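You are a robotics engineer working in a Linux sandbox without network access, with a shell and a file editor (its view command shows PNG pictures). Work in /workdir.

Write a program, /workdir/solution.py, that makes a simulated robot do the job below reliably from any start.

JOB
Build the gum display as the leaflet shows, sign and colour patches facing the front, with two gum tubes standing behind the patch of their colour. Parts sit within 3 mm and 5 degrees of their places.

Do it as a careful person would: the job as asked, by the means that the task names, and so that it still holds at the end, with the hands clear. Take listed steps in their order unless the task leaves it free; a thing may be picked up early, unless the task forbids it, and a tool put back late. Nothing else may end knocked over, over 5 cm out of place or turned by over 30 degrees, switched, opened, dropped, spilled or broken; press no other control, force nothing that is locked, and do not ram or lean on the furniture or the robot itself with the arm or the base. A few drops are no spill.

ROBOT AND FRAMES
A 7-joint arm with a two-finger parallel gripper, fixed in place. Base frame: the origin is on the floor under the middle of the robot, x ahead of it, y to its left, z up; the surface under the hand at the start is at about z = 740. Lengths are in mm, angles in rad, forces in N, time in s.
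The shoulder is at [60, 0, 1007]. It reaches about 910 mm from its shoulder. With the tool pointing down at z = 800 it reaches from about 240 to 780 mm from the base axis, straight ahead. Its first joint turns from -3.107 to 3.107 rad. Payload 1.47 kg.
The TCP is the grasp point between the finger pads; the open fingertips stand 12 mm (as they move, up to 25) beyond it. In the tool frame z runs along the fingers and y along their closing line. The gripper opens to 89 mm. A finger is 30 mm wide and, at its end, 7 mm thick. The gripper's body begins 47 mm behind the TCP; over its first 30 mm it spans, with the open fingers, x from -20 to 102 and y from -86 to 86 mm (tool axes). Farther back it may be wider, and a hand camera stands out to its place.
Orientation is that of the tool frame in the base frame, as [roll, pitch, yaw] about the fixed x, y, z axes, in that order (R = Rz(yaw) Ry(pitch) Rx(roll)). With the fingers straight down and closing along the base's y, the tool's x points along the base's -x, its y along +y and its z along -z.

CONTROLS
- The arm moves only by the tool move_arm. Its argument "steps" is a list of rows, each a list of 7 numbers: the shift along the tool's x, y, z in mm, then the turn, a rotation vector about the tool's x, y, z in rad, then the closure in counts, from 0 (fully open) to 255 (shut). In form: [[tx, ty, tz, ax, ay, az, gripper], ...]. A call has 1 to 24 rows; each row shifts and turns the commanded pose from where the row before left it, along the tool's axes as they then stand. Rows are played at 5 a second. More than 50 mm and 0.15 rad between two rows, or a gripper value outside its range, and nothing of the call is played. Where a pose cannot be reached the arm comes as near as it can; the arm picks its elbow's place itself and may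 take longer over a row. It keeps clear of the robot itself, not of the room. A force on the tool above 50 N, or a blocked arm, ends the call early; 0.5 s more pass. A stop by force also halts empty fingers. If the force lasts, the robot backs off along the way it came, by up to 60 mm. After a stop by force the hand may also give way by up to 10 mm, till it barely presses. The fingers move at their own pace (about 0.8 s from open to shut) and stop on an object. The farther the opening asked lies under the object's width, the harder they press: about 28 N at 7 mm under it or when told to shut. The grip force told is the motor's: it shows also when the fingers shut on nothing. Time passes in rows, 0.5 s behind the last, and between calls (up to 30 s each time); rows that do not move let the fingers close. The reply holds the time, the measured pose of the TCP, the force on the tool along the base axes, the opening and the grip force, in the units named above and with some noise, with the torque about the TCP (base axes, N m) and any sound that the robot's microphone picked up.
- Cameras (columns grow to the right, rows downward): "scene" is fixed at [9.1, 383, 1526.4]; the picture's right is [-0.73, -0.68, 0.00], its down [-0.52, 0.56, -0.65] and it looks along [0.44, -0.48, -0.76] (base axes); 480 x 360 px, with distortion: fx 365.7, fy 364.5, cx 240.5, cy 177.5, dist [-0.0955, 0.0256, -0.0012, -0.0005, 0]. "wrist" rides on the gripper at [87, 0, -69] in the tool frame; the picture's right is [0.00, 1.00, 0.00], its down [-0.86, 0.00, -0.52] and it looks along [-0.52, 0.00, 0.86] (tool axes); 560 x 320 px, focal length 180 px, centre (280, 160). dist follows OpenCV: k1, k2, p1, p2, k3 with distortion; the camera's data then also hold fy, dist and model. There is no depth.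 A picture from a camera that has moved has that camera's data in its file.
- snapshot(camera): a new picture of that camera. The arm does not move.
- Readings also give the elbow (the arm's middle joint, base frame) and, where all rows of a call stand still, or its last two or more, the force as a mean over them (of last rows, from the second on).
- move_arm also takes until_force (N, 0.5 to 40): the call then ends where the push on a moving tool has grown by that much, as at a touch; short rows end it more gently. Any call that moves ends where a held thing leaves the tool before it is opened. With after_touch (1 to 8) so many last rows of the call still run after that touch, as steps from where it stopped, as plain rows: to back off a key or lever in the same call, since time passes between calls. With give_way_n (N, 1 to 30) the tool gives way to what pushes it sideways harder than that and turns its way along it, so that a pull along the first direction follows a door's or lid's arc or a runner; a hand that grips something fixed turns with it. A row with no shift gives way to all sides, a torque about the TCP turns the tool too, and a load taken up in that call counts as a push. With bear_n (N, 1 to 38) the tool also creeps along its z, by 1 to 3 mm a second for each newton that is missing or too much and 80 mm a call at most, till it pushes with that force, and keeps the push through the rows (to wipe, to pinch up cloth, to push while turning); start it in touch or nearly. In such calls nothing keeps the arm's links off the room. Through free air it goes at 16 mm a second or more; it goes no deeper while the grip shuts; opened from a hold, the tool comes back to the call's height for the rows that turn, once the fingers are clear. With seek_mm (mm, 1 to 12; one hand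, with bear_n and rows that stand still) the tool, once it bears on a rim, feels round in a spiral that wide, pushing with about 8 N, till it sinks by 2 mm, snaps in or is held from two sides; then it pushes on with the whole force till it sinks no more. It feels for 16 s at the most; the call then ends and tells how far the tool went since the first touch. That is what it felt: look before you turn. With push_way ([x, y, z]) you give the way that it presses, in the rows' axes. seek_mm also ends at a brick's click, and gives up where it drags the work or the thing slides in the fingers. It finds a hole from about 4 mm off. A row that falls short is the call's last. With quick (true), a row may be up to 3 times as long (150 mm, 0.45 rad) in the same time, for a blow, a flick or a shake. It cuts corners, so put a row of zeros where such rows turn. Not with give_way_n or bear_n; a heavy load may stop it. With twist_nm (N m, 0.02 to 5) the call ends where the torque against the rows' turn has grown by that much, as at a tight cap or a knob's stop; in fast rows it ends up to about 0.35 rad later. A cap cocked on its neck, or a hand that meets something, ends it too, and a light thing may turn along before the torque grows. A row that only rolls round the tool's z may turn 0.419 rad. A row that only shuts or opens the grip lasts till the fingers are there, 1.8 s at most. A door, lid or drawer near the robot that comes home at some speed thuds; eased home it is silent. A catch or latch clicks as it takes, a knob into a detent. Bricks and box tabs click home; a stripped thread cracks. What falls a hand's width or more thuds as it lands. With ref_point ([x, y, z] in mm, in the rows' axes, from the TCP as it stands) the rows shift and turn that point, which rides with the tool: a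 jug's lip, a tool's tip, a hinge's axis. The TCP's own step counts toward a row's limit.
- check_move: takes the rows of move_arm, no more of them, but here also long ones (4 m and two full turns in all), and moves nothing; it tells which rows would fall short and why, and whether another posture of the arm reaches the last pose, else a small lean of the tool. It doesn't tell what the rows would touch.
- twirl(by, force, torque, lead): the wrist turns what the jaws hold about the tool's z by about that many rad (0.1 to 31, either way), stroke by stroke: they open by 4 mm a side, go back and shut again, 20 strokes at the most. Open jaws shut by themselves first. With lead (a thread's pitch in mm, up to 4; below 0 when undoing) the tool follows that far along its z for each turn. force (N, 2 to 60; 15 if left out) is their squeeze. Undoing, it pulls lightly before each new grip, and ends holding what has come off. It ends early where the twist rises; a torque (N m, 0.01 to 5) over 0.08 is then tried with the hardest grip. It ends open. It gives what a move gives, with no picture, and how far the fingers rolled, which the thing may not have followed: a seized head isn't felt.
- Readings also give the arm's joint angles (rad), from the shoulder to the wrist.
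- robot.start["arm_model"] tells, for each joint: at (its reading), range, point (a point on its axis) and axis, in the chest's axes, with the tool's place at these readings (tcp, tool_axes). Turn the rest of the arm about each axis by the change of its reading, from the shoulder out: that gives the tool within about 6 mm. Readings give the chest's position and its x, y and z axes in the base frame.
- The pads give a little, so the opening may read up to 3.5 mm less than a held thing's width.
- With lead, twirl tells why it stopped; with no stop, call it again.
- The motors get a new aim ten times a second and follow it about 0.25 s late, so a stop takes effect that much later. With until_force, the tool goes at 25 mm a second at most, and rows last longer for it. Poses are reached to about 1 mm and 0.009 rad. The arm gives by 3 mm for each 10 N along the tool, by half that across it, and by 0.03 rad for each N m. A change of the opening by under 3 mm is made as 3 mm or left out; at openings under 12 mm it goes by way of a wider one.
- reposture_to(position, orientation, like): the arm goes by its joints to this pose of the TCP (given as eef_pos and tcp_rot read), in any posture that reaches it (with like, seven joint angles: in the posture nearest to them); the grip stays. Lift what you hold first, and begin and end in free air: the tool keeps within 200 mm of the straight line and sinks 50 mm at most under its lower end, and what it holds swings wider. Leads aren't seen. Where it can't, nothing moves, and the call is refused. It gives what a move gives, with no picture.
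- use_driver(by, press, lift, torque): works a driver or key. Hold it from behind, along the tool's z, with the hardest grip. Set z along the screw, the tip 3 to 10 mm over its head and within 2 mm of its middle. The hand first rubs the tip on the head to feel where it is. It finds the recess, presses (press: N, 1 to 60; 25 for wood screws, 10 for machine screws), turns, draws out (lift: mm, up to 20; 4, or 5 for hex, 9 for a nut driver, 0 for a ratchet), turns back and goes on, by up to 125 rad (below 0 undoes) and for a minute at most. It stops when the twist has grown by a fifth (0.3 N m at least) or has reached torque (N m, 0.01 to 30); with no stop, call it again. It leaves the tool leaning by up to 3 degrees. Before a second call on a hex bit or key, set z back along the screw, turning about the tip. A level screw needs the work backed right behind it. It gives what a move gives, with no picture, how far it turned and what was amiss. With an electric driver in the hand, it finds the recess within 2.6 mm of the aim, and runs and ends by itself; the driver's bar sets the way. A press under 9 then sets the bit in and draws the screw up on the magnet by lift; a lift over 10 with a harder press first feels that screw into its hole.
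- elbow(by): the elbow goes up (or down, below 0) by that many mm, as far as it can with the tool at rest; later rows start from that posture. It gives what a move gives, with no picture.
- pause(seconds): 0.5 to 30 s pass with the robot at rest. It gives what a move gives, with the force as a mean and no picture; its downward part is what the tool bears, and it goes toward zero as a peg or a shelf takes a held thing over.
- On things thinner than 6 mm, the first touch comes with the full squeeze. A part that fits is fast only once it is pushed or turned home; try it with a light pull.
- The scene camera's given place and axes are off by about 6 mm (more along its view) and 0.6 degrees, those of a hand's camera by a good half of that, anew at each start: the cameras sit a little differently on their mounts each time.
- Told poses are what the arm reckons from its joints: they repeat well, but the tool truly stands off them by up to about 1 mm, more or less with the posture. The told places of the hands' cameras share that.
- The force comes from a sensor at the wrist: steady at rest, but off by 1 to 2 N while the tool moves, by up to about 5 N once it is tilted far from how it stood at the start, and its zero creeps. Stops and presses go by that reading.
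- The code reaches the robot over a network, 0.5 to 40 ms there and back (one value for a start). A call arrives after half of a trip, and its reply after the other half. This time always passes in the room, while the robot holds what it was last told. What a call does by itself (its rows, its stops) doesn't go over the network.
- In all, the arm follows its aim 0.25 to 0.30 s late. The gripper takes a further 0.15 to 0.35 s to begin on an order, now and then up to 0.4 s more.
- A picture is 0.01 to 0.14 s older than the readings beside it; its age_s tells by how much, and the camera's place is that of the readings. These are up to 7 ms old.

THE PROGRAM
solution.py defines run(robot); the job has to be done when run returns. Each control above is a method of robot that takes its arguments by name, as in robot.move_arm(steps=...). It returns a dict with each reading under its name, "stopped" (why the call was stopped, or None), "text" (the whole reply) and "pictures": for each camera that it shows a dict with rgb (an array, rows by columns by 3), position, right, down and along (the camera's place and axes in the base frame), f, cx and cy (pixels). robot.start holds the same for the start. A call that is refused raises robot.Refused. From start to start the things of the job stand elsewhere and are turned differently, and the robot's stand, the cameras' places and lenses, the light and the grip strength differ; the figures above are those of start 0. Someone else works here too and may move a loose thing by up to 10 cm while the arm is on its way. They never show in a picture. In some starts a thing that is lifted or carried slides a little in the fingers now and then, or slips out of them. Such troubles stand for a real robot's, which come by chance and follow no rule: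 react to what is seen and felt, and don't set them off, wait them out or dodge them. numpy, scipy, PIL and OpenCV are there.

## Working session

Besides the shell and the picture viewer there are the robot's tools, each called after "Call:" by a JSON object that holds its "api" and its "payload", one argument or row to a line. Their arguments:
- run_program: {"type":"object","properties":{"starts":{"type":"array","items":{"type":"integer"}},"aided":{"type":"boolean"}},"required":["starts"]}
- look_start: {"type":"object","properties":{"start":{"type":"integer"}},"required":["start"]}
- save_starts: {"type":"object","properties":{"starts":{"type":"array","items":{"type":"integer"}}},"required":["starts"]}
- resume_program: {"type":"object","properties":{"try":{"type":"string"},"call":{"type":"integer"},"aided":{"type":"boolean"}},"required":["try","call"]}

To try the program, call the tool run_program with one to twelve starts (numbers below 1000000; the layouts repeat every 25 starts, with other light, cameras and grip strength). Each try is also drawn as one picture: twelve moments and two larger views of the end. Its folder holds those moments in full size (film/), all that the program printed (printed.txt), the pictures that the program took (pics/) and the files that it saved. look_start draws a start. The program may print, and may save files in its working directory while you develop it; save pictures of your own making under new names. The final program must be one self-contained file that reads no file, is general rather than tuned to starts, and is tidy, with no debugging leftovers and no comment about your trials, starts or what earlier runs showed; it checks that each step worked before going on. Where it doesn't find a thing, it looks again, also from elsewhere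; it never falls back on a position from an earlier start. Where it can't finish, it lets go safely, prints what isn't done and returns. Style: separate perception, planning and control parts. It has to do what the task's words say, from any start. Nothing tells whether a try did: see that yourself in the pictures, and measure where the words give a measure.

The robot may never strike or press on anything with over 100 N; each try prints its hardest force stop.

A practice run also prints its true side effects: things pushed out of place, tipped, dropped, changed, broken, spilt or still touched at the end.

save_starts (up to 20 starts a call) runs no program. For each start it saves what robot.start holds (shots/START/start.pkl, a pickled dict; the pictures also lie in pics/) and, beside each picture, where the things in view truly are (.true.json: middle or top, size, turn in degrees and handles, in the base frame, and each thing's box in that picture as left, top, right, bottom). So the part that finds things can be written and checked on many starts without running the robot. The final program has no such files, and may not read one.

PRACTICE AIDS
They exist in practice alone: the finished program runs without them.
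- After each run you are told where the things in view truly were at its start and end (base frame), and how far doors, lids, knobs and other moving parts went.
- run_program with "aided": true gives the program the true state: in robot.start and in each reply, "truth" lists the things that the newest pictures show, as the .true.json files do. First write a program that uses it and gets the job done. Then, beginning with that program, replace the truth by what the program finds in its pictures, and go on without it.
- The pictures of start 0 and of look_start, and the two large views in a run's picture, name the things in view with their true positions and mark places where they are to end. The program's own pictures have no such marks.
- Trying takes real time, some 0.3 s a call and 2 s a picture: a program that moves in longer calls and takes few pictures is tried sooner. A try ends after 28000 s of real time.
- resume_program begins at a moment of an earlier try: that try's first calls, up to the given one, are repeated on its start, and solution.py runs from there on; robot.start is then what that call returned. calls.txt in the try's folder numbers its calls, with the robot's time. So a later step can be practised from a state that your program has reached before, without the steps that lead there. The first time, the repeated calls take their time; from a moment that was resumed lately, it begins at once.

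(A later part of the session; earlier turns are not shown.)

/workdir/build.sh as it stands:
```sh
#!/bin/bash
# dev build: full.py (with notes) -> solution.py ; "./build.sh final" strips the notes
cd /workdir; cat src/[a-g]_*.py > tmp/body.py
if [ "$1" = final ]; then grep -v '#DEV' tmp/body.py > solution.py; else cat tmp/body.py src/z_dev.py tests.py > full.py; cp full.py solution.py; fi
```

```bash
cd /workdir && cat src/d_plan.py
```

```text
# ======================================================================================
# Planning
# ======================================================================================

DOWN = np.diag([-1.0, 1.0, -1.0])
SHOULDER = np.array([60.0, 0.0, 1007.0])
WRIST_LENGTH, WRIST_OFFSET, WRIST_RADIUS = 247.0, 76.0, 70.0
HEADROOM = 32.0  # under what is carried, which may slide down in the fingers


def tool_turn(yaw, lean=0.0):
    """The tool pointing down with its camera looking towards the yaw; a lean lifts the camera."""
    return turn(Z * yaw) @ turn(Y * lean) @ DOWN


def tool_yaw(tool):
    return np.arctan2(-tool[0, 1], tool[1, 1])


def azimuth(frame):
    return bearing(frame[:3, 3])


def wrist_angle(tool):
    """Roughly where the last joint stands with the tool at this pose."""
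    return wrapped(np.pi + azimuth(tool) - tool_yaw(tool))


def between(start, end, shares):
    """Poses on the straight way between two, with the turn that keeps the wrist off its stop."""
    spin = wrapped(azimuth(end) - azimuth(start)) + wrist_angle(start) - wrist_angle(end)
    rest = Rotation.from_matrix(start[:3, :3].T @ turn(-Z * spin) @ end[:3, :3]).as_rotvec()
    return [pose(start[:3, 3] + share * (end[:3, 3] - start[:3, 3]),
                 turn(Z * spin * share) @ start[:3, :3] @ turn(rest * share)) for share in shares]


def way(start, end, stride, swing=0.14):
    """Even steps from one pose to another, none longer than the stride or the swing."""
    first = offset(start, between(start, end, [0.01])[0]) * 100
    count = int(max(np.linalg.norm(first[:3]) / stride, 1.1 * np.linalg.norm(first[3:]) / swing)) + 1
    shares = np.arange(1, count + 1) / count
    if count > 2 and stride > 15:
        shares = np.r_[0.25 / count, 0.9 / count, (np.arange(1, count - 1) + 0.8) / count, 1 - 0.3 / count, 1]
    return between(start, end, shares)


def way_out(tool):
    """The most upward direction that runs between the fingers."""
    return unit(Z - tool[2, 1] * tool[:3, 1])


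def clear_of_bench(tool, opening, display):
    """Whether the hand keeps off the mat and the leaflet."""
    corners = hand(tool, opening).corners
    heights = corners[:, 2] - display[2, 3] + BASE_HEIGHT
    return heights.min() > 0 and heights.max() > 170 and before_leaflet(corners, display).all()


def summits(heights, first, last):
    """The places between two over which a taut line has to be led to pass over all the heights."""
    excess = heights[first:last + 1] - np.linspace(heights[first], heights[last], last - first + 1)
    peak = first + excess.argmax()
    return [*summits(heights, first, peak), peak, *summits(heights, peak, last)] if excess.max() > 4 else []


def route(start, end, load, bodies, floor, berth):
    """Up, across and down, no higher than the load (bodies in the tool's frame) needs to pass over all.

    It passes over the floor, and over every body that comes within the berth of it."""
    tools = [start] + way(start, end, 15.0)
    cloud = np.vstack([carry(body.pose, body.shape.skin[::5]) for body in load] + [body.corners for body in load])
    points = np.array([carry(tool, cloud) for tool in tools])
    ground = np.full(points.shape[:2], floor)
    for body in bodies:
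        sides = ConvexHull(body.corners[:, :2]).equations
        near = (points[..., :2] @ sides[:, :2].T + sides[:, 2]).max(axis=-1) < berth
        ground[near] = np.maximum(ground[near], body.corners[:, 2].max())
    rises = np.maximum((ground + HEADROOM - points[..., 2]).max(axis=1), 0)
    stops = [0] * int(rises[0] > 1) + summits(rises, 0, len(tools) - 1) + [-1] * int(rises[-1] > 1)
    return [shifted(tools[stop], Z * rises[stop]) for stop in stops] + [end]


@dataclass
class Step:
    """A part and its place in the display."""
    name: str
    place: tuple
    entry: float           # over the place, where the part first meets its neighbours
    play: float = 0.0      # how far from the place it may come to stand; 0 if it is held there
    shortfall: float = 6.0  # within this height over the place it may be let go
    slot: bool = False     # whether it goes into a slot that is hardly longer than its foot

    @property
    def shape(self):
        return SHAPES[self.name]

    @property
    def goal(self):
        return pose(self.place)

    @property
    def mouth(self):
        return self.place + self.entry * Z

    @cached_property
    def body(self):
        return Body(self.name, self.shape, self.goal, max(-self.place[2], 0) + 1)

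    def holds(self, part, display):
        """Whether the part stands in this place, or so nearly that it only needs to be set right."""
        miss = carry(inverse(display), part.position) - self.place
        return part.pose[2, 2] > 0.9992 and (np.abs(miss) < (self.play + 2, self.play + 2, 5)).all()


def building_steps():
    sides, overlap = (-1, 1), FORK_DEPTH + SIGN_NOTCH
    return [*(Step("side panel", (0, side * SLOT_Y, -SLOT_DEPTH), SLOT_DEPTH, slot=True) for side in sides),
            Step("step block", (WALL_PITCH / 2, 0, 0), 26),
            Step("tall wall", (WALL_PITCH, 0, 0), 81),
            Step("medium wall", (0, 0, 0), 66),
            Step("low wall", (-WALL_PITCH, 0, 0), 52),
            *(Step("lane divider", (0, lane * LANE_PITCH, DIVIDER_LEVEL), 74 - DIVIDER_LEVEL) for lane in (1, 0, -1)),
            *(Step("sign post", (POST_X, side * POST_Y, -SOCKET_DEPTH), SOCKET_DEPTH) for side in sides),
            Step("header sign", (POST_X, 0, POST_HEIGHT - SOCKET_DEPTH - overlap), overlap, shortfall=24)]


def stocking_steps(colours):
    """The back row, then the front row; colours are those of the patches from left to right."""
    return [Step(f"{colour} gum tube", (x, y, z), 80 - z, play=3, shortfall=20)
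            for x, z in ((WALL_PITCH / 2, STEP_HEIGHT), (-WALL_PITCH / 2, 0)) for colour, y in zip(colours, LANES)]


@dataclass
class Grip:
    """The ways to take a standing part from above, best first."""
    axis: int       # of the part, along which the fingers close
    spots: tuple    # along the top: on a lopsided part to its back, else towards the camera's side
    depths: tuple   # of the fingertips under the top
    leans: tuple = (0.0, 0.15, -0.15, 0.3, -0.3, 0.45)
    spins: tuple = (0.0,)  # about a round part, to put the fingers in the corners between its neighbours
    berth: float = 4.0     # between each finger and the part on the way to it
    gap: float = 4.0       # the same when it is let go


GRIPS = {
    "panel": Grip(1, (5, 24), (32, 26, 20)),
    "block": Grip(0, (0, 15, -15), (22, 16, 11, 4.5), berth=3.5),
    "wall": Grip(0, (0, 24, -24), (30, 24, 18)),
    "divider": Grip(1, (24, -24), (26, 20, 15)),
    "post": Grip(1, (0,), (40, 30), gap=3),
    "sign": Grip(0, (0, 24), (34, 26, 20), berth=5, gap=5),
    "tube": Grip(1, (-5, 0, 5), (20, 16, 13, 11, 9, 7), (0.2, 0.35, 0.0), spins=(0.75, 0.6, 0.45, 0.0, -0.75), gap=2),
}
# Changes to a grip: for taking a part between close neighbours, and for pressing on its top
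SHALLOW = dict(spots=(0,), depths=(7, 5), leans=(0.0,), spins=(np.pi / 4, -np.pi / 4, 0.0), berth=2.0)
TOUCHING = dict(depths=(0,), berth=0.0)
# Places in the display's frame where a part may be put down for a while
STAGES = [(-25, 0, 0), *((x, y, -BASE_HEIGHT) for x in (-135, -165, -195) for y in (35, 0, -70, -140, -210)),
          *((-30, y, -BASE_HEIGHT) for y in (170, 210, 230, 270))]
HALF_WAY, AS_IT_LIES = 50, 100  # the costs of putting a fallen part down other than upright
MAT_FRONT, MAT_SIDE = -250.0, 324.0
CLUTTER = 75.0  # how high the things beside the mat are taken to be


@dataclass(eq=False)
class Grasp:
    part: Body
    hold: np.ndarray  # the tool's pose in the part's frame
    width: float
    depth: float
    berth: float = 5.0
    gap: float = 5.0
    slouch: np.ndarray = field(default_factory=pose)  # how the part lies till the closing fingers turn it

    @property
    def tool(self):
        return self.part.pose @ self.hold

    @property
    def above(self):
        """The tool's pose on its way to the grasp, with the fingertips well over the part."""
        direction, rise = way_out(self.tool), self.part.corners[:, 2].max() + 45 - self.tool[2, 3]
        return shifted(self.tool, direction * max(55, rise / direction[2]))

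    @property
    def opening(self):
        return self.width + 2 * self.berth

    @property
    def release(self):
        return self.width + 2 * self.gap


def top_grasps(part, grip):
    """The grip's ways to take the part, each with a cost."""
    width = part.shape.size[grip.axis]
    for picks in product(*map(enumerate, (grip.spots, grip.depths, grip.leans, grip.spins, (0, np.pi)))):
        ranks, (along, depth, lean, spin, side) = zip(*picks)
        yaw = spin + side + np.pi / 2 * (1 + grip.axis)
        spot = along * (X if part.shape.period > np.pi else tool_turn(yaw)[:, 0])
        spot[2] = part.shape.top(spot[None])[0] - depth
        hold = pose(spot, tool_turn(yaw, lean)) @ pose(-Z * fingertip(width))
        yield np.dot(ranks, (1.5, 1.2, 1, 0.3, 0.1)), Grasp(part, hold, width, depth, grip.berth, grip.gap)


def spun(grasp):
    """The grasp itself or, on a round part, the same grasp from all sides, each with a cost."""
    part = grasp.part
    if part.shape.period:
        return [(0, grasp)]
    easiest = azimuth(part.pose) + np.pi - tool_yaw(grasp.tool)
    return [(0.3 * abs(spin), replace(grasp, part=part.at(part.pose @ upright((0, 0, 0), easiest + spin))))
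            for spin in np.linspace(-2, 2, 9)]


def rolled_grasps(part):
    """Grasps from above that lean away from a neighbour, so that one finger meets only the part's top edge."""
    grip = GRIPS[part.kind]
    for roll, bite in product(np.outer((0.2, 0.3, 0.36, 0.42), (1, -1)).flat, (14, 9, 7, 5)):
        depth = part.shape.size[grip.axis] / 2 * abs(roll) + bite
        for cost, grasp in top_grasps(part, replace(grip, depths=(depth,), leans=(0.0,), spins=(0.0,))):
            hold = grasp.hold @ swung(pose(), Z * (fingertip(grasp.width) - 0.3 * depth), X * roll)
            slant = depth * abs(roll)
            yield cost / 3 + 10 / bite, replace(grasp, hold=hold, width=grasp.width + slant / 2, berth=2.7 + slant / 4)


def hand_room(tool, opening, bodies):
    """The room round the hand on its way down to the pose; none if the wrist can't turn so."""
    if abs(wrist_angle(tool)) > 2.5:
        return 0.0
    return clearance(hand(tool, opening), bodies, np.outer((0, 12, 30, 55, 85), way_out(tool)))


def closes_freely(grasp, bodies):
    """Whether none of the bodies comes between the fingers as they close."""
    openings = np.arange(grasp.width, grasp.opening, 8)
    return all(clearance(hand(grasp.tool, opening), bodies) > -1 for opening in openings)


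def crowding(room):
    return max(4.5 - room, 0) ** 2 / 5


def cheapest_first(options):
    return sorted(options, key=lambda option: option[0])


def nearby(bodies, point, distance=260):
    return [body for body in bodies if np.linalg.norm(body.position[:2] - point[:2]) < distance]


def over_base(part, display):
    """Whether some of the part lies on the base or over it."""
    points = carry(inverse(display) @ part.pose, part.shape.skin)
    return bool((BASE.box.distance(points * (1, 1, 0) - 10 * Z) < 0).any())


def on_mat(part, display):
    """Whether all of the part is over the mat: what lies beyond it is not known."""
    x, y, _ = carry(inverse(display), part.corners).T
    return x.min() > MAT_FRONT and np.abs(y).max() < MAT_SIDE and before_leaflet(part.corners, display).all()


def overhang(tool, display):
    """How far the shut hand reaches in among whatever may lie beside the mat."""
    _, y, z = carry(inverse(display) @ tool, hand(tool, 0).shape.skin).T
    return (np.abs(y)[z < CLUTTER - BASE_HEIGHT] - MAT_SIDE - 15).max(initial=0)


def leans_on(part, body):
    return not (part.stands or part.flat) and clearance(part, [body]) < 2


def in_sight(tool, mount, bodies):
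    """Whether the hand camera sees the place between the fingers."""
    eye, middle = (tool @ mount)[:3, 3], tool[None, :3, 3]
    return not any(body.shape.hull.blocks(carry(inverse(body.pose), eye), carry(inverse(body.pose), middle), 2)[0]
                   for body in bodies)


def roomy_moves(part, grip, goal, others, mount):
    """Pairs of a grasp and the goal that leave the hand room where the part stands and at its goal, best first."""
    here, there = nearby(others, part.position), nearby(others, goal[:3, 3])
    fitting, options = [], []
    for cost, grasp in top_grasps(part, grip):
        tool = goal @ grasp.hold
        room = hand_room(tool, grasp.release, there)
        if room > 1 and in_sight(tool, mount, there) and clearance(hand(grasp.tool, grasp.opening), [part]) > 1.5:
            fitting.append((cost + crowding(room), grasp))
            grasp.rooms = room  #DEV
    for cost, plain in cheapest_first(fitting)[:None if part.shape.period else 25]:
        for spin_cost, grasp in spun(plain):
            if (room := hand_room(grasp.tool, grasp.opening, here)) > 1:
                options.append((cost + spin_cost + crowding(room), grasp))
                grasp.rooms = np.array([np.ravel(plain.rooms)[0], room])  #DEV
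    return [(grasp, goal) for _, grasp in cheapest_first(options)]


def grasps_in_place(part, grip, others):
    """The grasps that leave the hand room on a part that is to stay where it is, best first."""
    options = [(cost + crowding(room), grasp) for cost, grasp in top_grasps(part, grip)
               if (room := hand_room(grasp.tool, grasp.opening, others)) > 0.3]
    return [grasp for _, grasp in cheapest_first(options)]


def side_grasp(part, spot, axes, floor, berth):
    """The deepest grasp through the spot that keeps the fingers above the floor, with its area of contact."""
    hull = part.shape.hull
    entry = hull.span(spot[None], axes[:, 2])[0][0]
    tip = pose(spot + axes[:, 2] * min(8, entry + 30), axes)
    for settled in (False, True):
        enter, leave = hull.span(carry(tip, PAD), axes[:, 1])
        met = leave - enter > 2
        if met.sum() < 15 or np.ptp(PAD[met, 2]) < min(part.shape.size.min() - 2, 2):
            return None, 0
        near, far = enter[met].min(), leave[met].max()
        if far - near > FULL_OPENING - 8:
            return None, 0
        hold = tip @ pose((0, (near + far) / 2, -fingertip(far - near)))
        grasp = Grasp(part, hold, far - near, 30, berth=min(berth, (FULL_OPENING - far + near) / 2))
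        if settled:
            return grasp, met.sum()
        lowest = min(hand(grasp.tool, grasp.opening).corners[:, 2].min() - 0.8,
                     hand(grasp.tool, grasp.width).corners[:, 2].min() - 0.5)
        tip = tip @ pose(Z * max(floor - lowest, 0) / grasp.tool[2, 2])


def side_grasps(part, floor, berth=5.0):
    """Ways to take a part that lies anyhow, across either of its short sides, each with a cost.

    A plate that lies a little tilted is also pinched with the fingers level."""
    shape, up = part.shape, part.pose[2, :3]
    first, second, length = np.eye(3)[np.argsort(shape.size)]
    frames = [(first, second, length), (second, first, length)]
    if shape.thin and 0.01 < abs(up @ second) < 0.35:
        level = turn(unit(np.cross(second, up)) * -np.arcsin(up @ second))
        frames.append((level @ second, level @ first, level @ length))
    for (closing, third, lengthwise), share, angle, side in product(frames, np.linspace(-1, 1, 5),
                                                                    np.arange(24) * np.pi / 12, (-1, 1)):
        inward = np.cos(angle) * third + np.sin(angle) * lengthwise
        if up @ inward < -0.55 and (shape.period or closing[1]):
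            along = share * (shape.size @ length / 2 - 20)
            axes = np.c_[np.cross(side * closing, inward), side * closing, inward]
            grasp, area = side_grasp(part, shape.middle + along * length, axes, floor, berth)
            if grasp:
                yield (40 + 2 * abs(along)) / area, grasp


def skewed_grasps(part, floor, others):
    """Grasps by the faces of a plate that turn it about its lowest edge as the fingers close.

    They lift a leaning plate off what it leans on, or tilt a standing one away from a neighbour."""
    slouch, corners, loose = np.arcsin(min(part.face[2], 1)), part.corners, clearance(part, others) > -2
    axis, pivot = unit(np.cross(Z, part.face)), corners[corners[:, 2].argmin()]
    reach = np.linalg.norm(np.cross(corners - pivot, axis), axis=1).max()
    for angle in (0.2, -0.2, 0.35, -0.35, 0.5):
        turned = part.at(swung(part.pose, pivot, axis * angle))
        if slouch < 1.3 and (0 < angle < slouch + 0.1 or loose and clearance(turned, others) > -1.5):
            for cost, grasp in side_grasps(turned, floor, 4 + reach * np.sin(abs(angle))):
                pad = inverse(part.pose) @ grasp.tool @ pose(Z * fingertip(grasp.opening))
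                enter, leave = part.shape.hull.span(carry(pad, PAD), pad[:3, 1])
                if grasp.width < THICKNESS + 1 and (caught := (leave > enter).sum()) > 80:
                    yield cost + 2 * abs(angle) + 100 / caught, replace(grasp, slouch=inverse(turned.pose) @ part.pose)


@dataclass
class Tipping:
    """A way to stand up a plate against the side of the base or a rack with the flank of the shut fingers.

    A plate that leans comes up by a push alone. One that lies flat is pushed till its foot meets the side,
    and then its top edge is led up in an arc."""
    tool: np.ndarray  # a little behind the edge that is pushed
    way: np.ndarray   # of the push
    run: float        # from there till the plate goes no farther
    radius: float     # of the arc; 0 if there is none
    outcome: Body

    def outward(self, angle):
        return np.sin(angle) * Z - np.cos(angle) * self.way

    def shift(self, angle):
        """From the start of the arc to the given angle of the plate."""
        return self.radius * (self.outward(angle) + self.way)


def run_to_side(part, way, others):
    """How far a plate's foot can go along the way till it lies flush against a firm side; None if it can't."""
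    foot = part.position + np.outer(np.linspace(-0.5, 0.5, 21), part.lengthwise * part.shape.size.max())
    runs = np.full((2, len(foot)), 99.0)  # from along the foot to loose things, and to firm ones
    for body in others:
        enter, leave = body.shape.hull.span(carry(inverse(body.pose), foot), way @ body.pose[:3, :3])
        firm = int(body.name == "base" or body.name.startswith("rack"))
        runs[firm] = np.minimum(runs[firm], np.where((enter < leave) & (leave > 0), enter, 99))
    run = runs[1, 9:12].max()
    return run if -8 < run < min(80, runs[0].min() - 3, runs[1].min() + 8) else None


def tippings(part, others, display):
    """The ways to stand up a plate that lies flat or leans, with its foot close before a firm side."""
    slope, height = np.arcsin(min(part.pose[2, 2], 1)), part.shape.top(np.zeros((1, 3)))[0]
    if not (part.flat or part.shape.thin and 0.3 < slope < 1.3 and abs(part.lengthwise[2]) < 0.1):
        return
    footward, top = unit(-part.pose[:3, 2] * (1, 1, 0)), carry(part.pose, height * Z)
    raised = turn(np.cross(Z, footward) * (np.pi / 2 - slope)) @ part.pose[:3, :3]
    for way, edge in [(footward, top)] + [(-footward, part.position)] * (not part.flat):
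        run = run_to_side(part, way, others)
        for side in (1, -1) * (run is not None):
            tool = pose(edge - 25 * way + Z * (fingertip(0) - THICKNESS / 2), tool_turn(bearing(side * way)))
            rise = 0 if part.flat else (part.position - edge) @ way - THICKNESS
            outcome = part.at(pose(part.position + run * way, raised))
            tipping = Tipping(tool, way, 10 + run + rise, height * part.flat, outcome)
            shifts = [0] + [(tipping.run - 5) * way + tipping.shift(angle) for angle in (0.5, 1, 1.5)]
            if all(arm_room(shifted(tool, 3 * Z + shift), 0, others, display) > 1 for shift in shifts):
                yield tipping


def tipping_places(part, racks, things, display):
    """Poses for a plate, flat on the mat, from which it can be tipped up, each with a cost: the base may give way."""
    normal = part.face @ part.pose[:3, :3]
    attitude = np.array([Z, np.cross(normal, Z), normal]).round()  # with its own z along x, and the same face up
    offsets = (24, 0), (40, -12), (40, 12)  # from the side, and along it
    for body, yaw, (run, along) in product(racks + things[:1], np.arange(4) * np.pi / 2, offsets):
        frame = upright((*body.centre[:2], display[2, 3] - BASE_HEIGHT), heading(body.pose) + yaw)
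        spot = (carry(inverse(frame), body.corners)[:, 0].max() + run, along, part.shape.size.min() / 2)
        lying = part.at(frame @ pose(spot, attitude))
        others = things + racks
        if on_mat(lying, display) and clearance(lying, others) > 3 and any(tippings(lying, others, display)):
            yield HALF_WAY + 5 * (body.shape is BASE), lying.pose


def wrist_joint(tool):
    """About where the arm's sixth joint is: behind the tool, and beside it towards the forearm."""
    along = tool[:3, 2]
    swing = turn(unit(np.cross(-Z, along)) * np.arccos(np.clip(-along[2], -1, 1)))
    return tool[:3, 3] - WRIST_LENGTH * along - WRIST_OFFSET * swing @ turn(Z * azimuth(tool)) @ X


def strain(tool):
    """A cost for how far the tool is from pointing down, and the wrist from a handy distance to the shoulder."""
    distance = np.linalg.norm(wrist_joint(tool) - SHOULDER)
    return np.arccos(np.clip(-tool[2, 2], -1, 1)) ** 2 + (max(220 - distance, distance - 590, 0) / 40) ** 2


def arm_room(tool, opening, bodies, display):
    """The room round a hand that may be slanted far, and round the wrist behind it."""
    joint = wrist_joint(tool)
    if not clear_of_bench(tool, opening, display) or joint[2] < display[2, 3] + WRIST_RADIUS:
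        return 0.0
    gaps = [body.shape.box.distance(carry(inverse(body.pose), [joint]))[0] - WRIST_RADIUS for body in bodies]
    corners = hand(tool, opening).corners
    gaps += [body.shape.hull.distance(carry(inverse(body.pose), corners)).min() for body in bodies]
    return min(gaps + [hand_room(tool, opening, nearby(bodies, tool[:3, 3], 400))])


def resting_poses(part, racks, things, display):
    """Free poses for the part outside the display, each with a cost.

    Upright is best. Next comes a half-way stop: on another side or, for a plate, where it can be tipped up.
    Last, as it lies."""
    slots = [rack.pose @ spin for rack in racks if rack.kind == part.kind for spin in (pose(), HALF_TURN)]
    stages = [display @ upright(stage, yaw) for stage in STAGES for yaw in np.arange(8) * np.pi / 4]
    if not part.shape.period:
        stages += [shifted(rack.pose, RACK_DEPTH * Z) for rack in racks if rack.kind != "post"]
    options = [(0, slot, pose()) for slot in slots] + [(0.5, stage, pose()) for stage in stages]
    if not part.stands and part.shape.thin:
        yield from tipping_places(part, racks, things, display)
    elif not part.stands:
        quarters = [part.shape.turned(np.eye(3)[GRIPS[part.kind].axis] * side * np.pi / 2) for side in (-1, 1)]
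        options += [(HALF_WAY, stage, quarter) for stage in stages for quarter in quarters
                    if abs(quarter[2, :3] @ part.pose[2, :3]) < 0.7]
    if not part.stands:
        lying = pose((0, 0, 0), turn(levelling(part.pose)) @ part.pose[:3, :3]) @ pose(-part.shape.middle)
        options += [(AS_IT_LIES, stage, lying) for stage in stages]
    for cost, home, attitude in options:
        body = part.at(home @ attitude)
        body = part.at(shifted(body.pose, Z * (home[2, 3] - body.corners[:, 2].min())))
        others = things if any(home is slot for slot in slots) else things + racks
        distance = np.linalg.norm(body.centre - part.centre)
        if on_mat(body, display) and (distance > 20 or not part.stands) and clearance(body, others, [6 * Z]) > 3:
            yield cost + distance / 300 + (30 - clearance(body, others, [30 * Z], 30)) / 15, body.pose


def floors_round(part, others, display):
    """The heights to which fingertips may go down beside the part: to what it rests on, and to the tops close by."""
    lowest, levels = part.corners[:, 2].min(), display[2, 3] - BASE_HEIGHT + LEVELS
    tops = {round(body.corners[:, 2].max(), 1) for body in others if clearance(part, [body]) < 15}
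    return [levels[levels < lowest + 3].max(initial=lowest),
            *sorted(top for top in tops if lowest + 3 < top < part.corners[:, 2].max() - 4)[:2]]


def homeward_moves(part, goals, others, display):
    """Pairs of a grasp and one of the goals for a part that has fallen or stands in a tight spot, best first."""
    floors = floors_round(part, others, display)
    grasps, options = [grasp for floor in floors for grasp in side_grasps(part, floor)], []
    if part.shape.thin:
        grasps += [grasp for floor in floors for grasp in skewed_grasps(part, floor, others)]
    elif part.stands:
        grasps += rolled_grasps(part)
        grasps = [(cost + spin_cost, grasp) for cost, plain in grasps for spin_cost, grasp in spun(plain)]
    for cost, grasp in grasps:
        room = arm_room(grasp.tool, grasp.opening, others, display)
        if room > 0.3 and hand_room(grasp.tool, grasp.opening, [part]) > 2 and closes_freely(grasp, others):
            cost += strain(grasp.tool) + crowding(room) * (1 if part.stands else 0.3)
            options += [(cost + goal_cost + strain(goal @ grasp.hold), grasp, goal)
                        for goal_cost, goal in goals if (goal @ grasp.hold)[2, 2] < 0.05]
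    for _, grasp, goal in cheapest_first(options):
        if arm_room(goal @ grasp.hold, grasp.opening, others, display) > 4:
            yield grasp, goal


def within_grasp(part, goals, others, display):
    return any(tippings(part, others, display)) or any(homeward_moves(part, goals, others, display))


def blockers(part, goals, neighbours, others, display):
    """The fewest of the part's neighbours that have to go for the hand to get at it; none if that doesn't help."""
    groups = (group for count in (1, 2, 3) for group in combinations(neighbours[:4], count))
    return next((group for group in groups
                 if within_grasp(part, goals, [body for body in others if body not in group], display)), ())


@dataclass
class Shove:
    """A way to push a part along its length with the shut fingers."""
    tool: np.ndarray  # a little behind the part's end
    shift: np.ndarray
    outcome: Body

    @property
    def end(self):
        return shifted(self.tool, self.shift)


def poised(tool, part):
    """The pose over the tool's in which the shut fingertips are well above the part."""
    return shifted(tool, Z * (part.corners[:, 2].max() + 20 + fingertip(0) - tool[2, 3]))


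def pushing_poses(part, direction):
    """Poses of the shut hand from which a short way in the direction brings it against the part's end."""
    points = carry(part.pose, part.shape.skin)
    rear = (points @ direction).min()
    end, across = points[points @ direction < rear + 8].mean(axis=0), np.cross(Z, direction)
    floors = np.arange(points[:, 2].min(), points[:, 2].max() - 4, 5.5)[:6]
    for floor, aside, quarters, lean in product(floors, (0, 8, -8, 15, -15), (1, -1, 0, 2), (0, 0.3, -0.3)):
        tips = (rear - (18 if quarters % 2 else 22)) * direction + (end @ across + aside) * across
        tool = pose(tips, tool_turn(bearing(direction) + quarters * np.pi / 2, lean)) @ pose(-Z * fingertip(0))
        tool = shifted(tool, Z * (floor + 1.5 - hand(tool, 0).corners[:, 2].min()))
        if hand_room(tool, 0, [part]) > 2 and clearance(hand(tool, 0), [part], [16 * direction]) < -2:
            yield tool


def shoves(part, others, display, stuck):
    """For each push that may bring the part out of a narrow place, the shortest first, the ways to make it."""
    squeeze = min(clearance(part, others, [2 * Z]), 0) - 2
    for distance, side in product((40, 70, 100, 130) * int(abs(part.lengthwise[2]) < 0.5), (1, -1)):
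        direction = unit(side * part.lengthwise * (1, 1, 0))
        sweep = np.outer(np.arange(0, distance + 11, 10), direction)
        outcome = part.at(shifted(part.pose, distance * direction))
        if (on_mat(outcome, display) and clearance(part, others, sweep[:-1] + 2 * Z) > squeeze
                and sum(direction @ other > 0.9 for other in stuck) < 2):
            tools = sorted(pushing_poses(part, direction), key=lambda tool: np.ceil(overhang(tool, display) / 4))
            roomy = (tool for tool in tools
                     if all(arm_room(shifted(tool, shift), 0, others, display) > 1 for shift in sweep[::-1]))
            if ways := [Shove(tool, sweep[-1], outcome) for tool in islice(roomy, 8)]:
                yield ways


def feet(held, tool):
    """The lowest corners of a held part's box with the tool at that pose, in the tool's frame."""
    corners = carry(held.pose, held.shape.box.corners)
    return corners[np.argsort(corners @ tool[2, :3])[:4]]


def foot_line(held, tool):
    """The middle of a held part's foot with the tool at that pose, and its longer side, away from the camera."""
    corners = carry(tool, feet(held, tool))
    side = sorted(corners - corners[0], key=np.linalg.norm)[2]
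    return corners.mean(axis=0), -side if side @ tool[:3, 0] > 0 else side
```

```bash
cd /workdir && cat src/z_dev.py; cat tests.py; cat lg.sh; cat t_sh2.py; cat t_sh.py
```

```text
np.set_printoptions(precision=2, suppress=True, linewidth=200)
CALLS = [0]
KEPT = {}
SHARES = np.zeros(3)
LOG = []
TRUTH = [None]
def note(*items):
    LOG.append(" ".join(str(round(float(i), 2) if isinstance(i, (float, np.floating)) else i) for i in items))
class counted:
    def __init__(self, robot):
        self.robot = robot
        if RESUME: self.start = {**robot.start, "pictures": robot.snapshot(camera="wrist")["pictures"]}
    def __getattr__(self, name):
        thing = getattr(self.robot, name)
        if callable(thing) and name[0].islower():
            def call(**kw):
                CALLS[0] += 1
                reply = thing(**kw)
                if name == "snapshot": TRUTH[0] = reply.get("truth")
                return reply
            return call
        return thing
def log_reading(arm):
    r = arm.reading
    if any(w in r["text"].lower() for w in ("heard", "thud", "sound", "click")): note("SOUND", CALLS[0], r["text"][-300:].replace("\n", " | "))
    if not r["stopped"] and "short" in r["text"]: note("   TEXT", CALLS[0], r["text"][:500].replace("\n", " | "))
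    if r["stopped"]:
        why = r["stopped"].replace("the force on the tool changed by as much as was asked", "touch").split("; the commanded")[0]
        note("   stopped:", CALLS[0], why[:160], arm.tool[:3, 3], r["force"], arm.opening)
def keep(bench):
    note("   snap", CALLS[0])
    KEPT[CALLS[0]] = dict(tool=bench.arm.tool, mount=bench.mount, opening=bench.arm.opening, grey=bench.grey, display=bench.display, truth=TRUTH[0],
                          built=[(b.name, b.pose, b.sunk) for b in bench.built], loose=[(b.name, b.pose, b.sunk) for b in bench.loose],
                          racks=[(b.name, b.pose) for b in bench.racks], stray=bench.stray and (bench.stray.name, bench.stray.pose), held=bench.held and (bench.held.name, bench.held.pose))
def dump():
    import pickle
    pickle.dump(KEPT, open("kept.pkl", "wb"))
    open("log.txt", "w").write("\n".join(LOG) + "\n")
class Done(Exception): pass
def dev_tests(job):
    arm, bench = job.arm, job.bench
    steps = building_steps() + stocking_steps(FLAVOURS)
    for name, point, roll, yaw in TESTS:
        step = next(s for s in steps if s.name == name)
        first = [True]
        def insert(step):
            if first[0]:
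                first[0] = False
                frame = bench.display @ upright(np.array(point) - BASE_HEIGHT * Z, yaw) @ pose((0, 0, 0), turn(np.array(roll)))
                bench.travel(job.seat(frame))
                arm.open_to(FULL_OPENING); arm.rest(4)
                arm.grip_width = 0.0; raise Setback("TEST DROP")
            job.set_down(job.grasp.part.pose)
            bench.find_stray()
            raise Done()
        job.insert = insert
        try:
            job.take_step(step)
        except Done:
            print("RECOVERED", name, CALLS[0])
        except Trouble as trouble:
            print("FAILED", name, trouble, CALLS[0]); job.stand_down(); bench.stray = None
        dump()
class Done(Exception): pass
RESUME = None
def dev_resume(job):
    import pickle
    here = job.arm.tool[:3, 3]
    run, call, count = RESUME if not isinstance(RESUME, list) else min(RESUME, key=lambda r: np.linalg.norm(pickle.load(open("/workdir/runs/%s/kept.pkl" % r[0], "rb"))[r[1] + 1]["tool"][:3, 3] - here))
    K = pickle.load(open("/workdir/runs/%s/kept.pkl" % run, "rb")); k = K[min([n for n in K if n > call] or [max(K)])]
    bench = job.bench; CALLS[0] = call
    bench.mount, bench.grey, bench.display = k["mount"], k["grey"], k["display"]
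    bench.built = [Body(n, SHAPES[n], p, s) for n, p, s in k["built"]]
    bench.loose = [Body(n, SHAPES[n], p, s) for n, p, s in k["loose"]]
    names = {"panel": "side panel", "divider": "lane divider", "post": "sign post", "sign": "header sign", "wall": "low wall"}
    bench.racks = [rack_under(Body(names[n.split()[-1]], SHAPES[names[n.split()[-1]]], p), bench.mat) for n, p in k["racks"]]
    job.colours = list(FLAVOURS)
    if k["stray"]:
        bench.stray = Body(k["stray"][0], SHAPES[k["stray"][0]], k["stray"][1]); job.start_afresh()
    for step in (building_steps() + stocking_steps(FLAVOURS))[len(bench.built):][:count]:
        job.take_step(step)

FORCED = None
def dev_forced(job):
    arm, bench = job.arm, job.bench
    rng = np.random.default_rng(int(arm.robot.start["pictures"]["wrist"]["rgb"].astype(int).sum()))
    chosen = list(FORCED) if isinstance(FORCED, list) else list(rng.choice(12, FORCED[0], replace=False)) + list(12 + rng.choice(8, FORCED[1], replace=False))
    take_step = job.take_step
    def limited(step):
        if isinstance(FORCED, list) and len(bench.built) > max(FORCED): raise Trouble("TEST OVER")
        take_step(step)
    job.take_step = limited
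    original = job.hover
    def hover(goal, height):
        if len(bench.built) in chosen:
            chosen.remove(len(bench.built))
            path = arm.path(tuple(bench.way_to(arm.aim, shifted(job.seat(goal), (height + 22) * Z), bench.held)), 42.0)
            k = int(rng.integers(0, len(path) - 2)); first = max(0, k - 15)
            if first: arm.play(path[:first])
            rows, poses = arm.rows(path[first:k + 3])
            for row in rows[k - first:]: row[6] = closure_for(arm.grip_width + 8)
            arm.reading = arm.robot.move_arm(steps=rows); arm.aim = arm.tool; arm.grip_width = 0.0
            arm.rest(3)
            raise Setback("TEST DROP")
        return original(goal, height)
    job.hover = hover
TESTS = []
for r in "$@"; do echo "## $r"; grep "^found\|SETBACK\|^TIP\|^SHOVE\|^grasp\|=====\|   wall \|floor" $r/log.txt | awk '/=====/{go=1} go' | cut -c1-150 | sed 's/it had to be moved.*/moved/'; done
from t_sh import *
r,c=sys.argv[1].split(':'); built,loose,racks,D=last_state(r,int(c))
part=[b for b in loose if b.name==sys.argv[2]][0]
things=built+[b for b in loose if b is not part]; others=things+racks; t=time.time()
goals=list(resting_poses(part,racks,things,D))
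print([ (round(c),offset(D,g)[:3].round()) for c,g in goals])
for w in shoves(part,others,D,[]):
    print('shove',w[0].shift@D[:3,:3],within_grasp(w[0].outcome,goals,others,D),'%.0fs'%(time.time()-t))
    for s in w: print('    ',carry(inverse(D)@s.tool,Z*fingertip(0))+[0,0,22],round(np.degrees(wrapped(tool_yaw(s.tool)-heading(D)))),s.tool[:3,2]@D[:3,:3],overhang(s.tool,D).round())
from kv import *
import sys,re
def last_state(r,call=None):
    K=kept(r); L=open(r+'/log.txt').read().split('\n')
    n=max(k for k in K if call is None or k<=call); v,built,loose,k=state(r,n,K); D=k['display']
    i=L.index('   snap %d'%n); f=next((l for l in L[i:] if l.startswith(('found','   snap %d'%(n+1),'====='))),None)
    if f and f.startswith('found') and k['stray']:
        t=np.array(re.findall(r'\[(.*?)\]',f)[0].split(),float); nm=k['stray'][0]
        loose.append(Body(nm,SHAPES[nm],nudged(D,t/[1,1,1,57.3,57.3,57.3])))
    return built,loose,racks_of(k),D
if __name__=='__main__':
  for a in sys.argv[2:]:
    r,*c=a.split(':'); built,loose,racks,D=last_state(r,int(c[0]) if c else None)
    for part in [b for b in loose if b.kind==sys.argv[1]]:
        things=built+[b for b in loose if b is not part]; others=things+racks; t=time.time()
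        goals=list(resting_poses(part,racks,things,D))
        ok=within_grasp(part,goals,others,D); print('##',a,offset(D,part.pose)*[1,1,1,57,57,57],'graspable',ok,'goals',len(goals),'%.0fs'%(time.time()-t))
        print('   tips',[(t.way@D[:3,:3],round(t.run),t.radius) for t in tippings(part,others,D)])
        if ok: continue
        for s in [w[0] for w in shoves(part,others,D,[])]: print('   shove',s.shift@D[:3,:3],'tool',offset(D,s.tool)[:3]+[0,0,22-fingertip(0)],round(np.degrees(wrapped(tool_yaw(s.tool)-heading(D)))),within_grasp(s.outcome,goals,others,D))
        
```

```bash
cd /workdir && ./build.sh && cat kv.py | head -40; grep -n "" runs/066_start1031/calls.txt | sed -n '330,455p' | cut -c1-110 | awk 'NR%3==0'
```

```text
from dv import *
def kept(run):
    return pickle.load(open(run+'/kept.pkl','rb'))
def state(run,n,K=None):
    K=K or kept(run); k=K[n]
    files=sorted(glob.glob(run+'/pics/*_wrist.png'),key=lambda f:int(f.split('/')[-1].split('_')[0]))[1:]
    pic=loadpic(files[sorted(K).index(n)][:-4])
    v=View(pic,k['tool']@k['mount'],hand(k["tool"],k["opening"],False),k['grey'])
    sh=lambda n: BASE if n=='base' else SHAPES[n]
    built=[Body(a,sh(a),k['display']@p,s) for a,p,s in [('base',np.eye(4),-5)]*(not k['built'] or k['built'][0][0]!='base')+k['built']] if k['display'] is not None else []
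    loose=[Body(a,sh(a),p,s) for a,p,s in k['loose']]
    return v,built,loose,k
NAMES = {"panel": "side panel", "divider": "lane divider", "post": "sign post", "sign": "header sign", "wall": "low wall"}
def racks_of(k): return [rack_under(Body(NAMES[n.split()[-1]], SHAPES[NAMES[n.split()[-1]]], p), k["display"][2,3]-22) for n, p in k["racks"]]
332:332 602.5 s check_move
335:335 607.4 s check_move
338:338 609.7 s check_move
341:341 626.0 s check_move
344:344 661.4 s check_move
347:347 665.5 s move_arm
350:350 670.3 s move_arm
353:353 675.2 s move_arm
356:356 677.5 s move_arm
359:359 682.2 s move_arm
362:362 697.1 s move_arm
365:365 701.3 s check_move
368:368 733.5 s check_move
371:371 736.4 s snapshot
374:374 739.2 s snapshot
377:377 741.3 s snapshot
380:380 743.4 s snapshot
383:383 745.4 s snapshot
386:386 752.0 s move_arm
389:389 756.9 s move_arm
392:392 759.2 s move_arm
395:395 763.9 s move_arm
398:398 777.0 s move_arm
401:401 781.3 s move_arm
404:404 812.2 s check_move
407:407 816.0 s snapshot
410:410 822.0 s move_arm
413:413 827.3 s move_arm
416:416 831.2 s move_arm
419:419 833.7 s move_arm
422:422 837.2 s move_arm
425:425 841.6 s move_arm
428:428 846.3 s move_arm
431:431 849.5 s move_arm
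434:434 853.9 s move_arm
437:437 854.6 s check_move
440:440 860.8 s snapshot
443:443 865.7 s snapshot
446:446 867.8 s move_arm
449:449 872.5 s move_arm
452:452 878.5 s check_move
455:455 895.0 s move_arm
```

Call:
{"api": "run_program", "payload": {
  "starts": [1031],
  "aided": true
}}

```text
start 1031: the program ran to its end; ended at 1075 s after 670 calls; force stops 0; side effects: none; picture: runs/067_start1031/film.png
truly, at the start (base frame, mm): side panel middle [613.0, 210.0, 802.0], turned -45.0 degrees; side panel middle [694.0, 130.0, 802.0], turned -45.0 degrees; step block middle [303.0, 492.0, 763.0], turned -45.0 degrees; low wall middle [193.0, 344.0, 776.0], turned -45.0 degrees; medium wall middle [247.0, 398.0, 785.0], turned -45.0 degrees; tall wall middle [220.0, 371.0, 790.0], turned -45.0 degrees; lane divider middle [586.0, 237.0, 777.0], turned -45.0 degrees; lane divider middle [640.0, 183.0, 777.0], turned -45.0 degrees; lane divider middle [667.0, 156.0, 777.0], turned -45.0 degrees; sign post middle [329.0, 576.0, 820.0], turned -45.0 degrees; sign post middle [385.0, 520.0, 820.0], turned -45.0 degrees; header sign middle [274.0, 425.0, 789.0], turned -45.0 degrees; teal gum tube middle [499.0, 149.0, 787.0], turned -10.0 degrees; teal gum tube middle [499.0, 52.0, 787.0], turned -61.0 degrees; orange gum tube middle [595.0, 52.0, 787.0], turned 24.0 degrees; orange gum tube middle [395.0, 159.0, 787.0], turned -1.0 degrees
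truly, at the end (base frame, mm): side panel middle [555.0, 286.0, 806.0], turned -45.0 degrees; side panel middle [420.0, 420.0, 806.0], turned -45.0 degrees; step block middle [505.0, 371.0, 785.0], turned -45.0 degrees; low wall middle [453.0, 319.0, 794.0], turned -45.0 degrees; medium wall middle [488.0, 353.0, 803.0], turned -45.0 degrees; tall wall middle [522.0, 387.0, 808.0], turned -45.0 degrees; lane divider middle [454.0, 386.0, 825.0], turned -45.0 degrees; lane divider middle [487.0, 353.0, 825.0], turned -45.0 degrees; lane divider middle [521.0, 319.0, 825.0], turned -45.0 degrees; sign post middle [489.0, 460.0, 824.0], turned -45.0 degrees; sign post middle [594.0, 354.0, 824.0], turned -45.0 degrees; header sign middle [542.0, 407.0, 898.0], turned -45.0 degrees; teal gum tube middle [454.0, 420.0, 837.0], turned 29.0 degrees; teal gum tube middle [420.0, 386.0, 809.0], turned -22.0 degrees; orange gum tube middle [454.0, 353.0, 809.0], turned 99.0 degrees; orange gum tube middle [488.0, 386.0, 837.0], turned 65.0 degrees
header sign: it slipped out of the fingers
The display is built and stocked.
```

```bash
cd /workdir && ls runs/066_start1031/pics/*wrist.png | sed 's/.*\///; s/_wrist.png//' | tr '\n' ' '; cat dv.py | head -40; python3 - <<'E'
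import cv2,glob,numpy as np
fs=sorted(glob.glob('runs/066_start1031/pics/*wrist.png'))[-36:]
ims=[]
for f in fs[::3]:
    im=cv2.imread(f); cv2.putText(im,f.split('/')[-1][:3],(5,25),0,0.9,(0,255,255),2); ims.append(im)
cv2.imwrite('tmp/a.png',np.vstack([np.hstack(ims[i:i+3]) for i in range(0,12,3)]))
E
```

```text
000 007 011 014 018 021 025 028 032 035 038 043 046 050 054 058 062 067 070 075 080 085 091 113 118 123 133 134 138 141 144 148 153 157 160 163 172 175 178 181 184 189 192 195 198 210 214 220 233 234 238 241 244 247 255 268 269 274 278 281 284 293 297 302 315 316 319 322 325 328 336 340 346 364 365 369 372 375 378 387 390 393 396 399 412 415 418 421 424 428 431 434 437 449 454 460 478 479 483 487 491 494 import json,glob,pickle,time
from full import *
np.set_printoptions(precision=2,suppress=True,linewidth=170)
def loadpic(path):
    c=json.load(open(path+'.json')); c['rgb']=cv2.imread(path+'.png')[:,:,::-1].copy(); return c
def draw(view,bodies,scenery=[],s=2,reach=1.5,flip=True):
    im=cv2.resize(np.uint8(255*(view.rgb[:,:,::-1]/255)**.8),None,fx=s,fy=s,interpolation=cv2.INTER_CUBIC)
    for t in trace_all([view],bodies,scenery,reach):
        m,ok=t.peaks(reach)
        for p,a,o,c in zip(t.places,m,ok,t.crowded):
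            col=(255,0,255) if c else (0,255,0) if o and abs(a)<.7 else (0,255,255) if o else (255,255,0)
            cv2.circle(im,tuple(np.int32(((p+.5)*s-.5)*16)),12,col,-1,cv2.LINE_AA,4)
    return im[::-1,::-1].copy() if flip else im
def grid(ims,cols,out='tmp/a.png'):
    ims=list(ims)
    while len(ims)%cols: ims.append(ims[0]*0)
    cv2.imwrite(out,np.vstack([np.hstack(ims[i:i+cols]) for i in range(0,len(ims),cols)]))
def load_survey(d):
    L,display,mount,S=pickle.load(open(d+'/survey.pkl','rb'))
    V=[View(dict(rgb=rgb,f=f,cx=280,cy=160),pl,hand(t,88.8)) for rgb,f,pl,t in L]
    ring=carry(display,[(x,y,-20) for x in (-95,-85,110,120) for y in range(-100,101,10)])
    g=np.median(np.vstack([pixels(v.rgb,p[i]) for v in V[:6] for p,i in [v.project(ring)] if i.any()]),axis=0)
    for v in V: v.grey=g
    return V,display,mount,g
```

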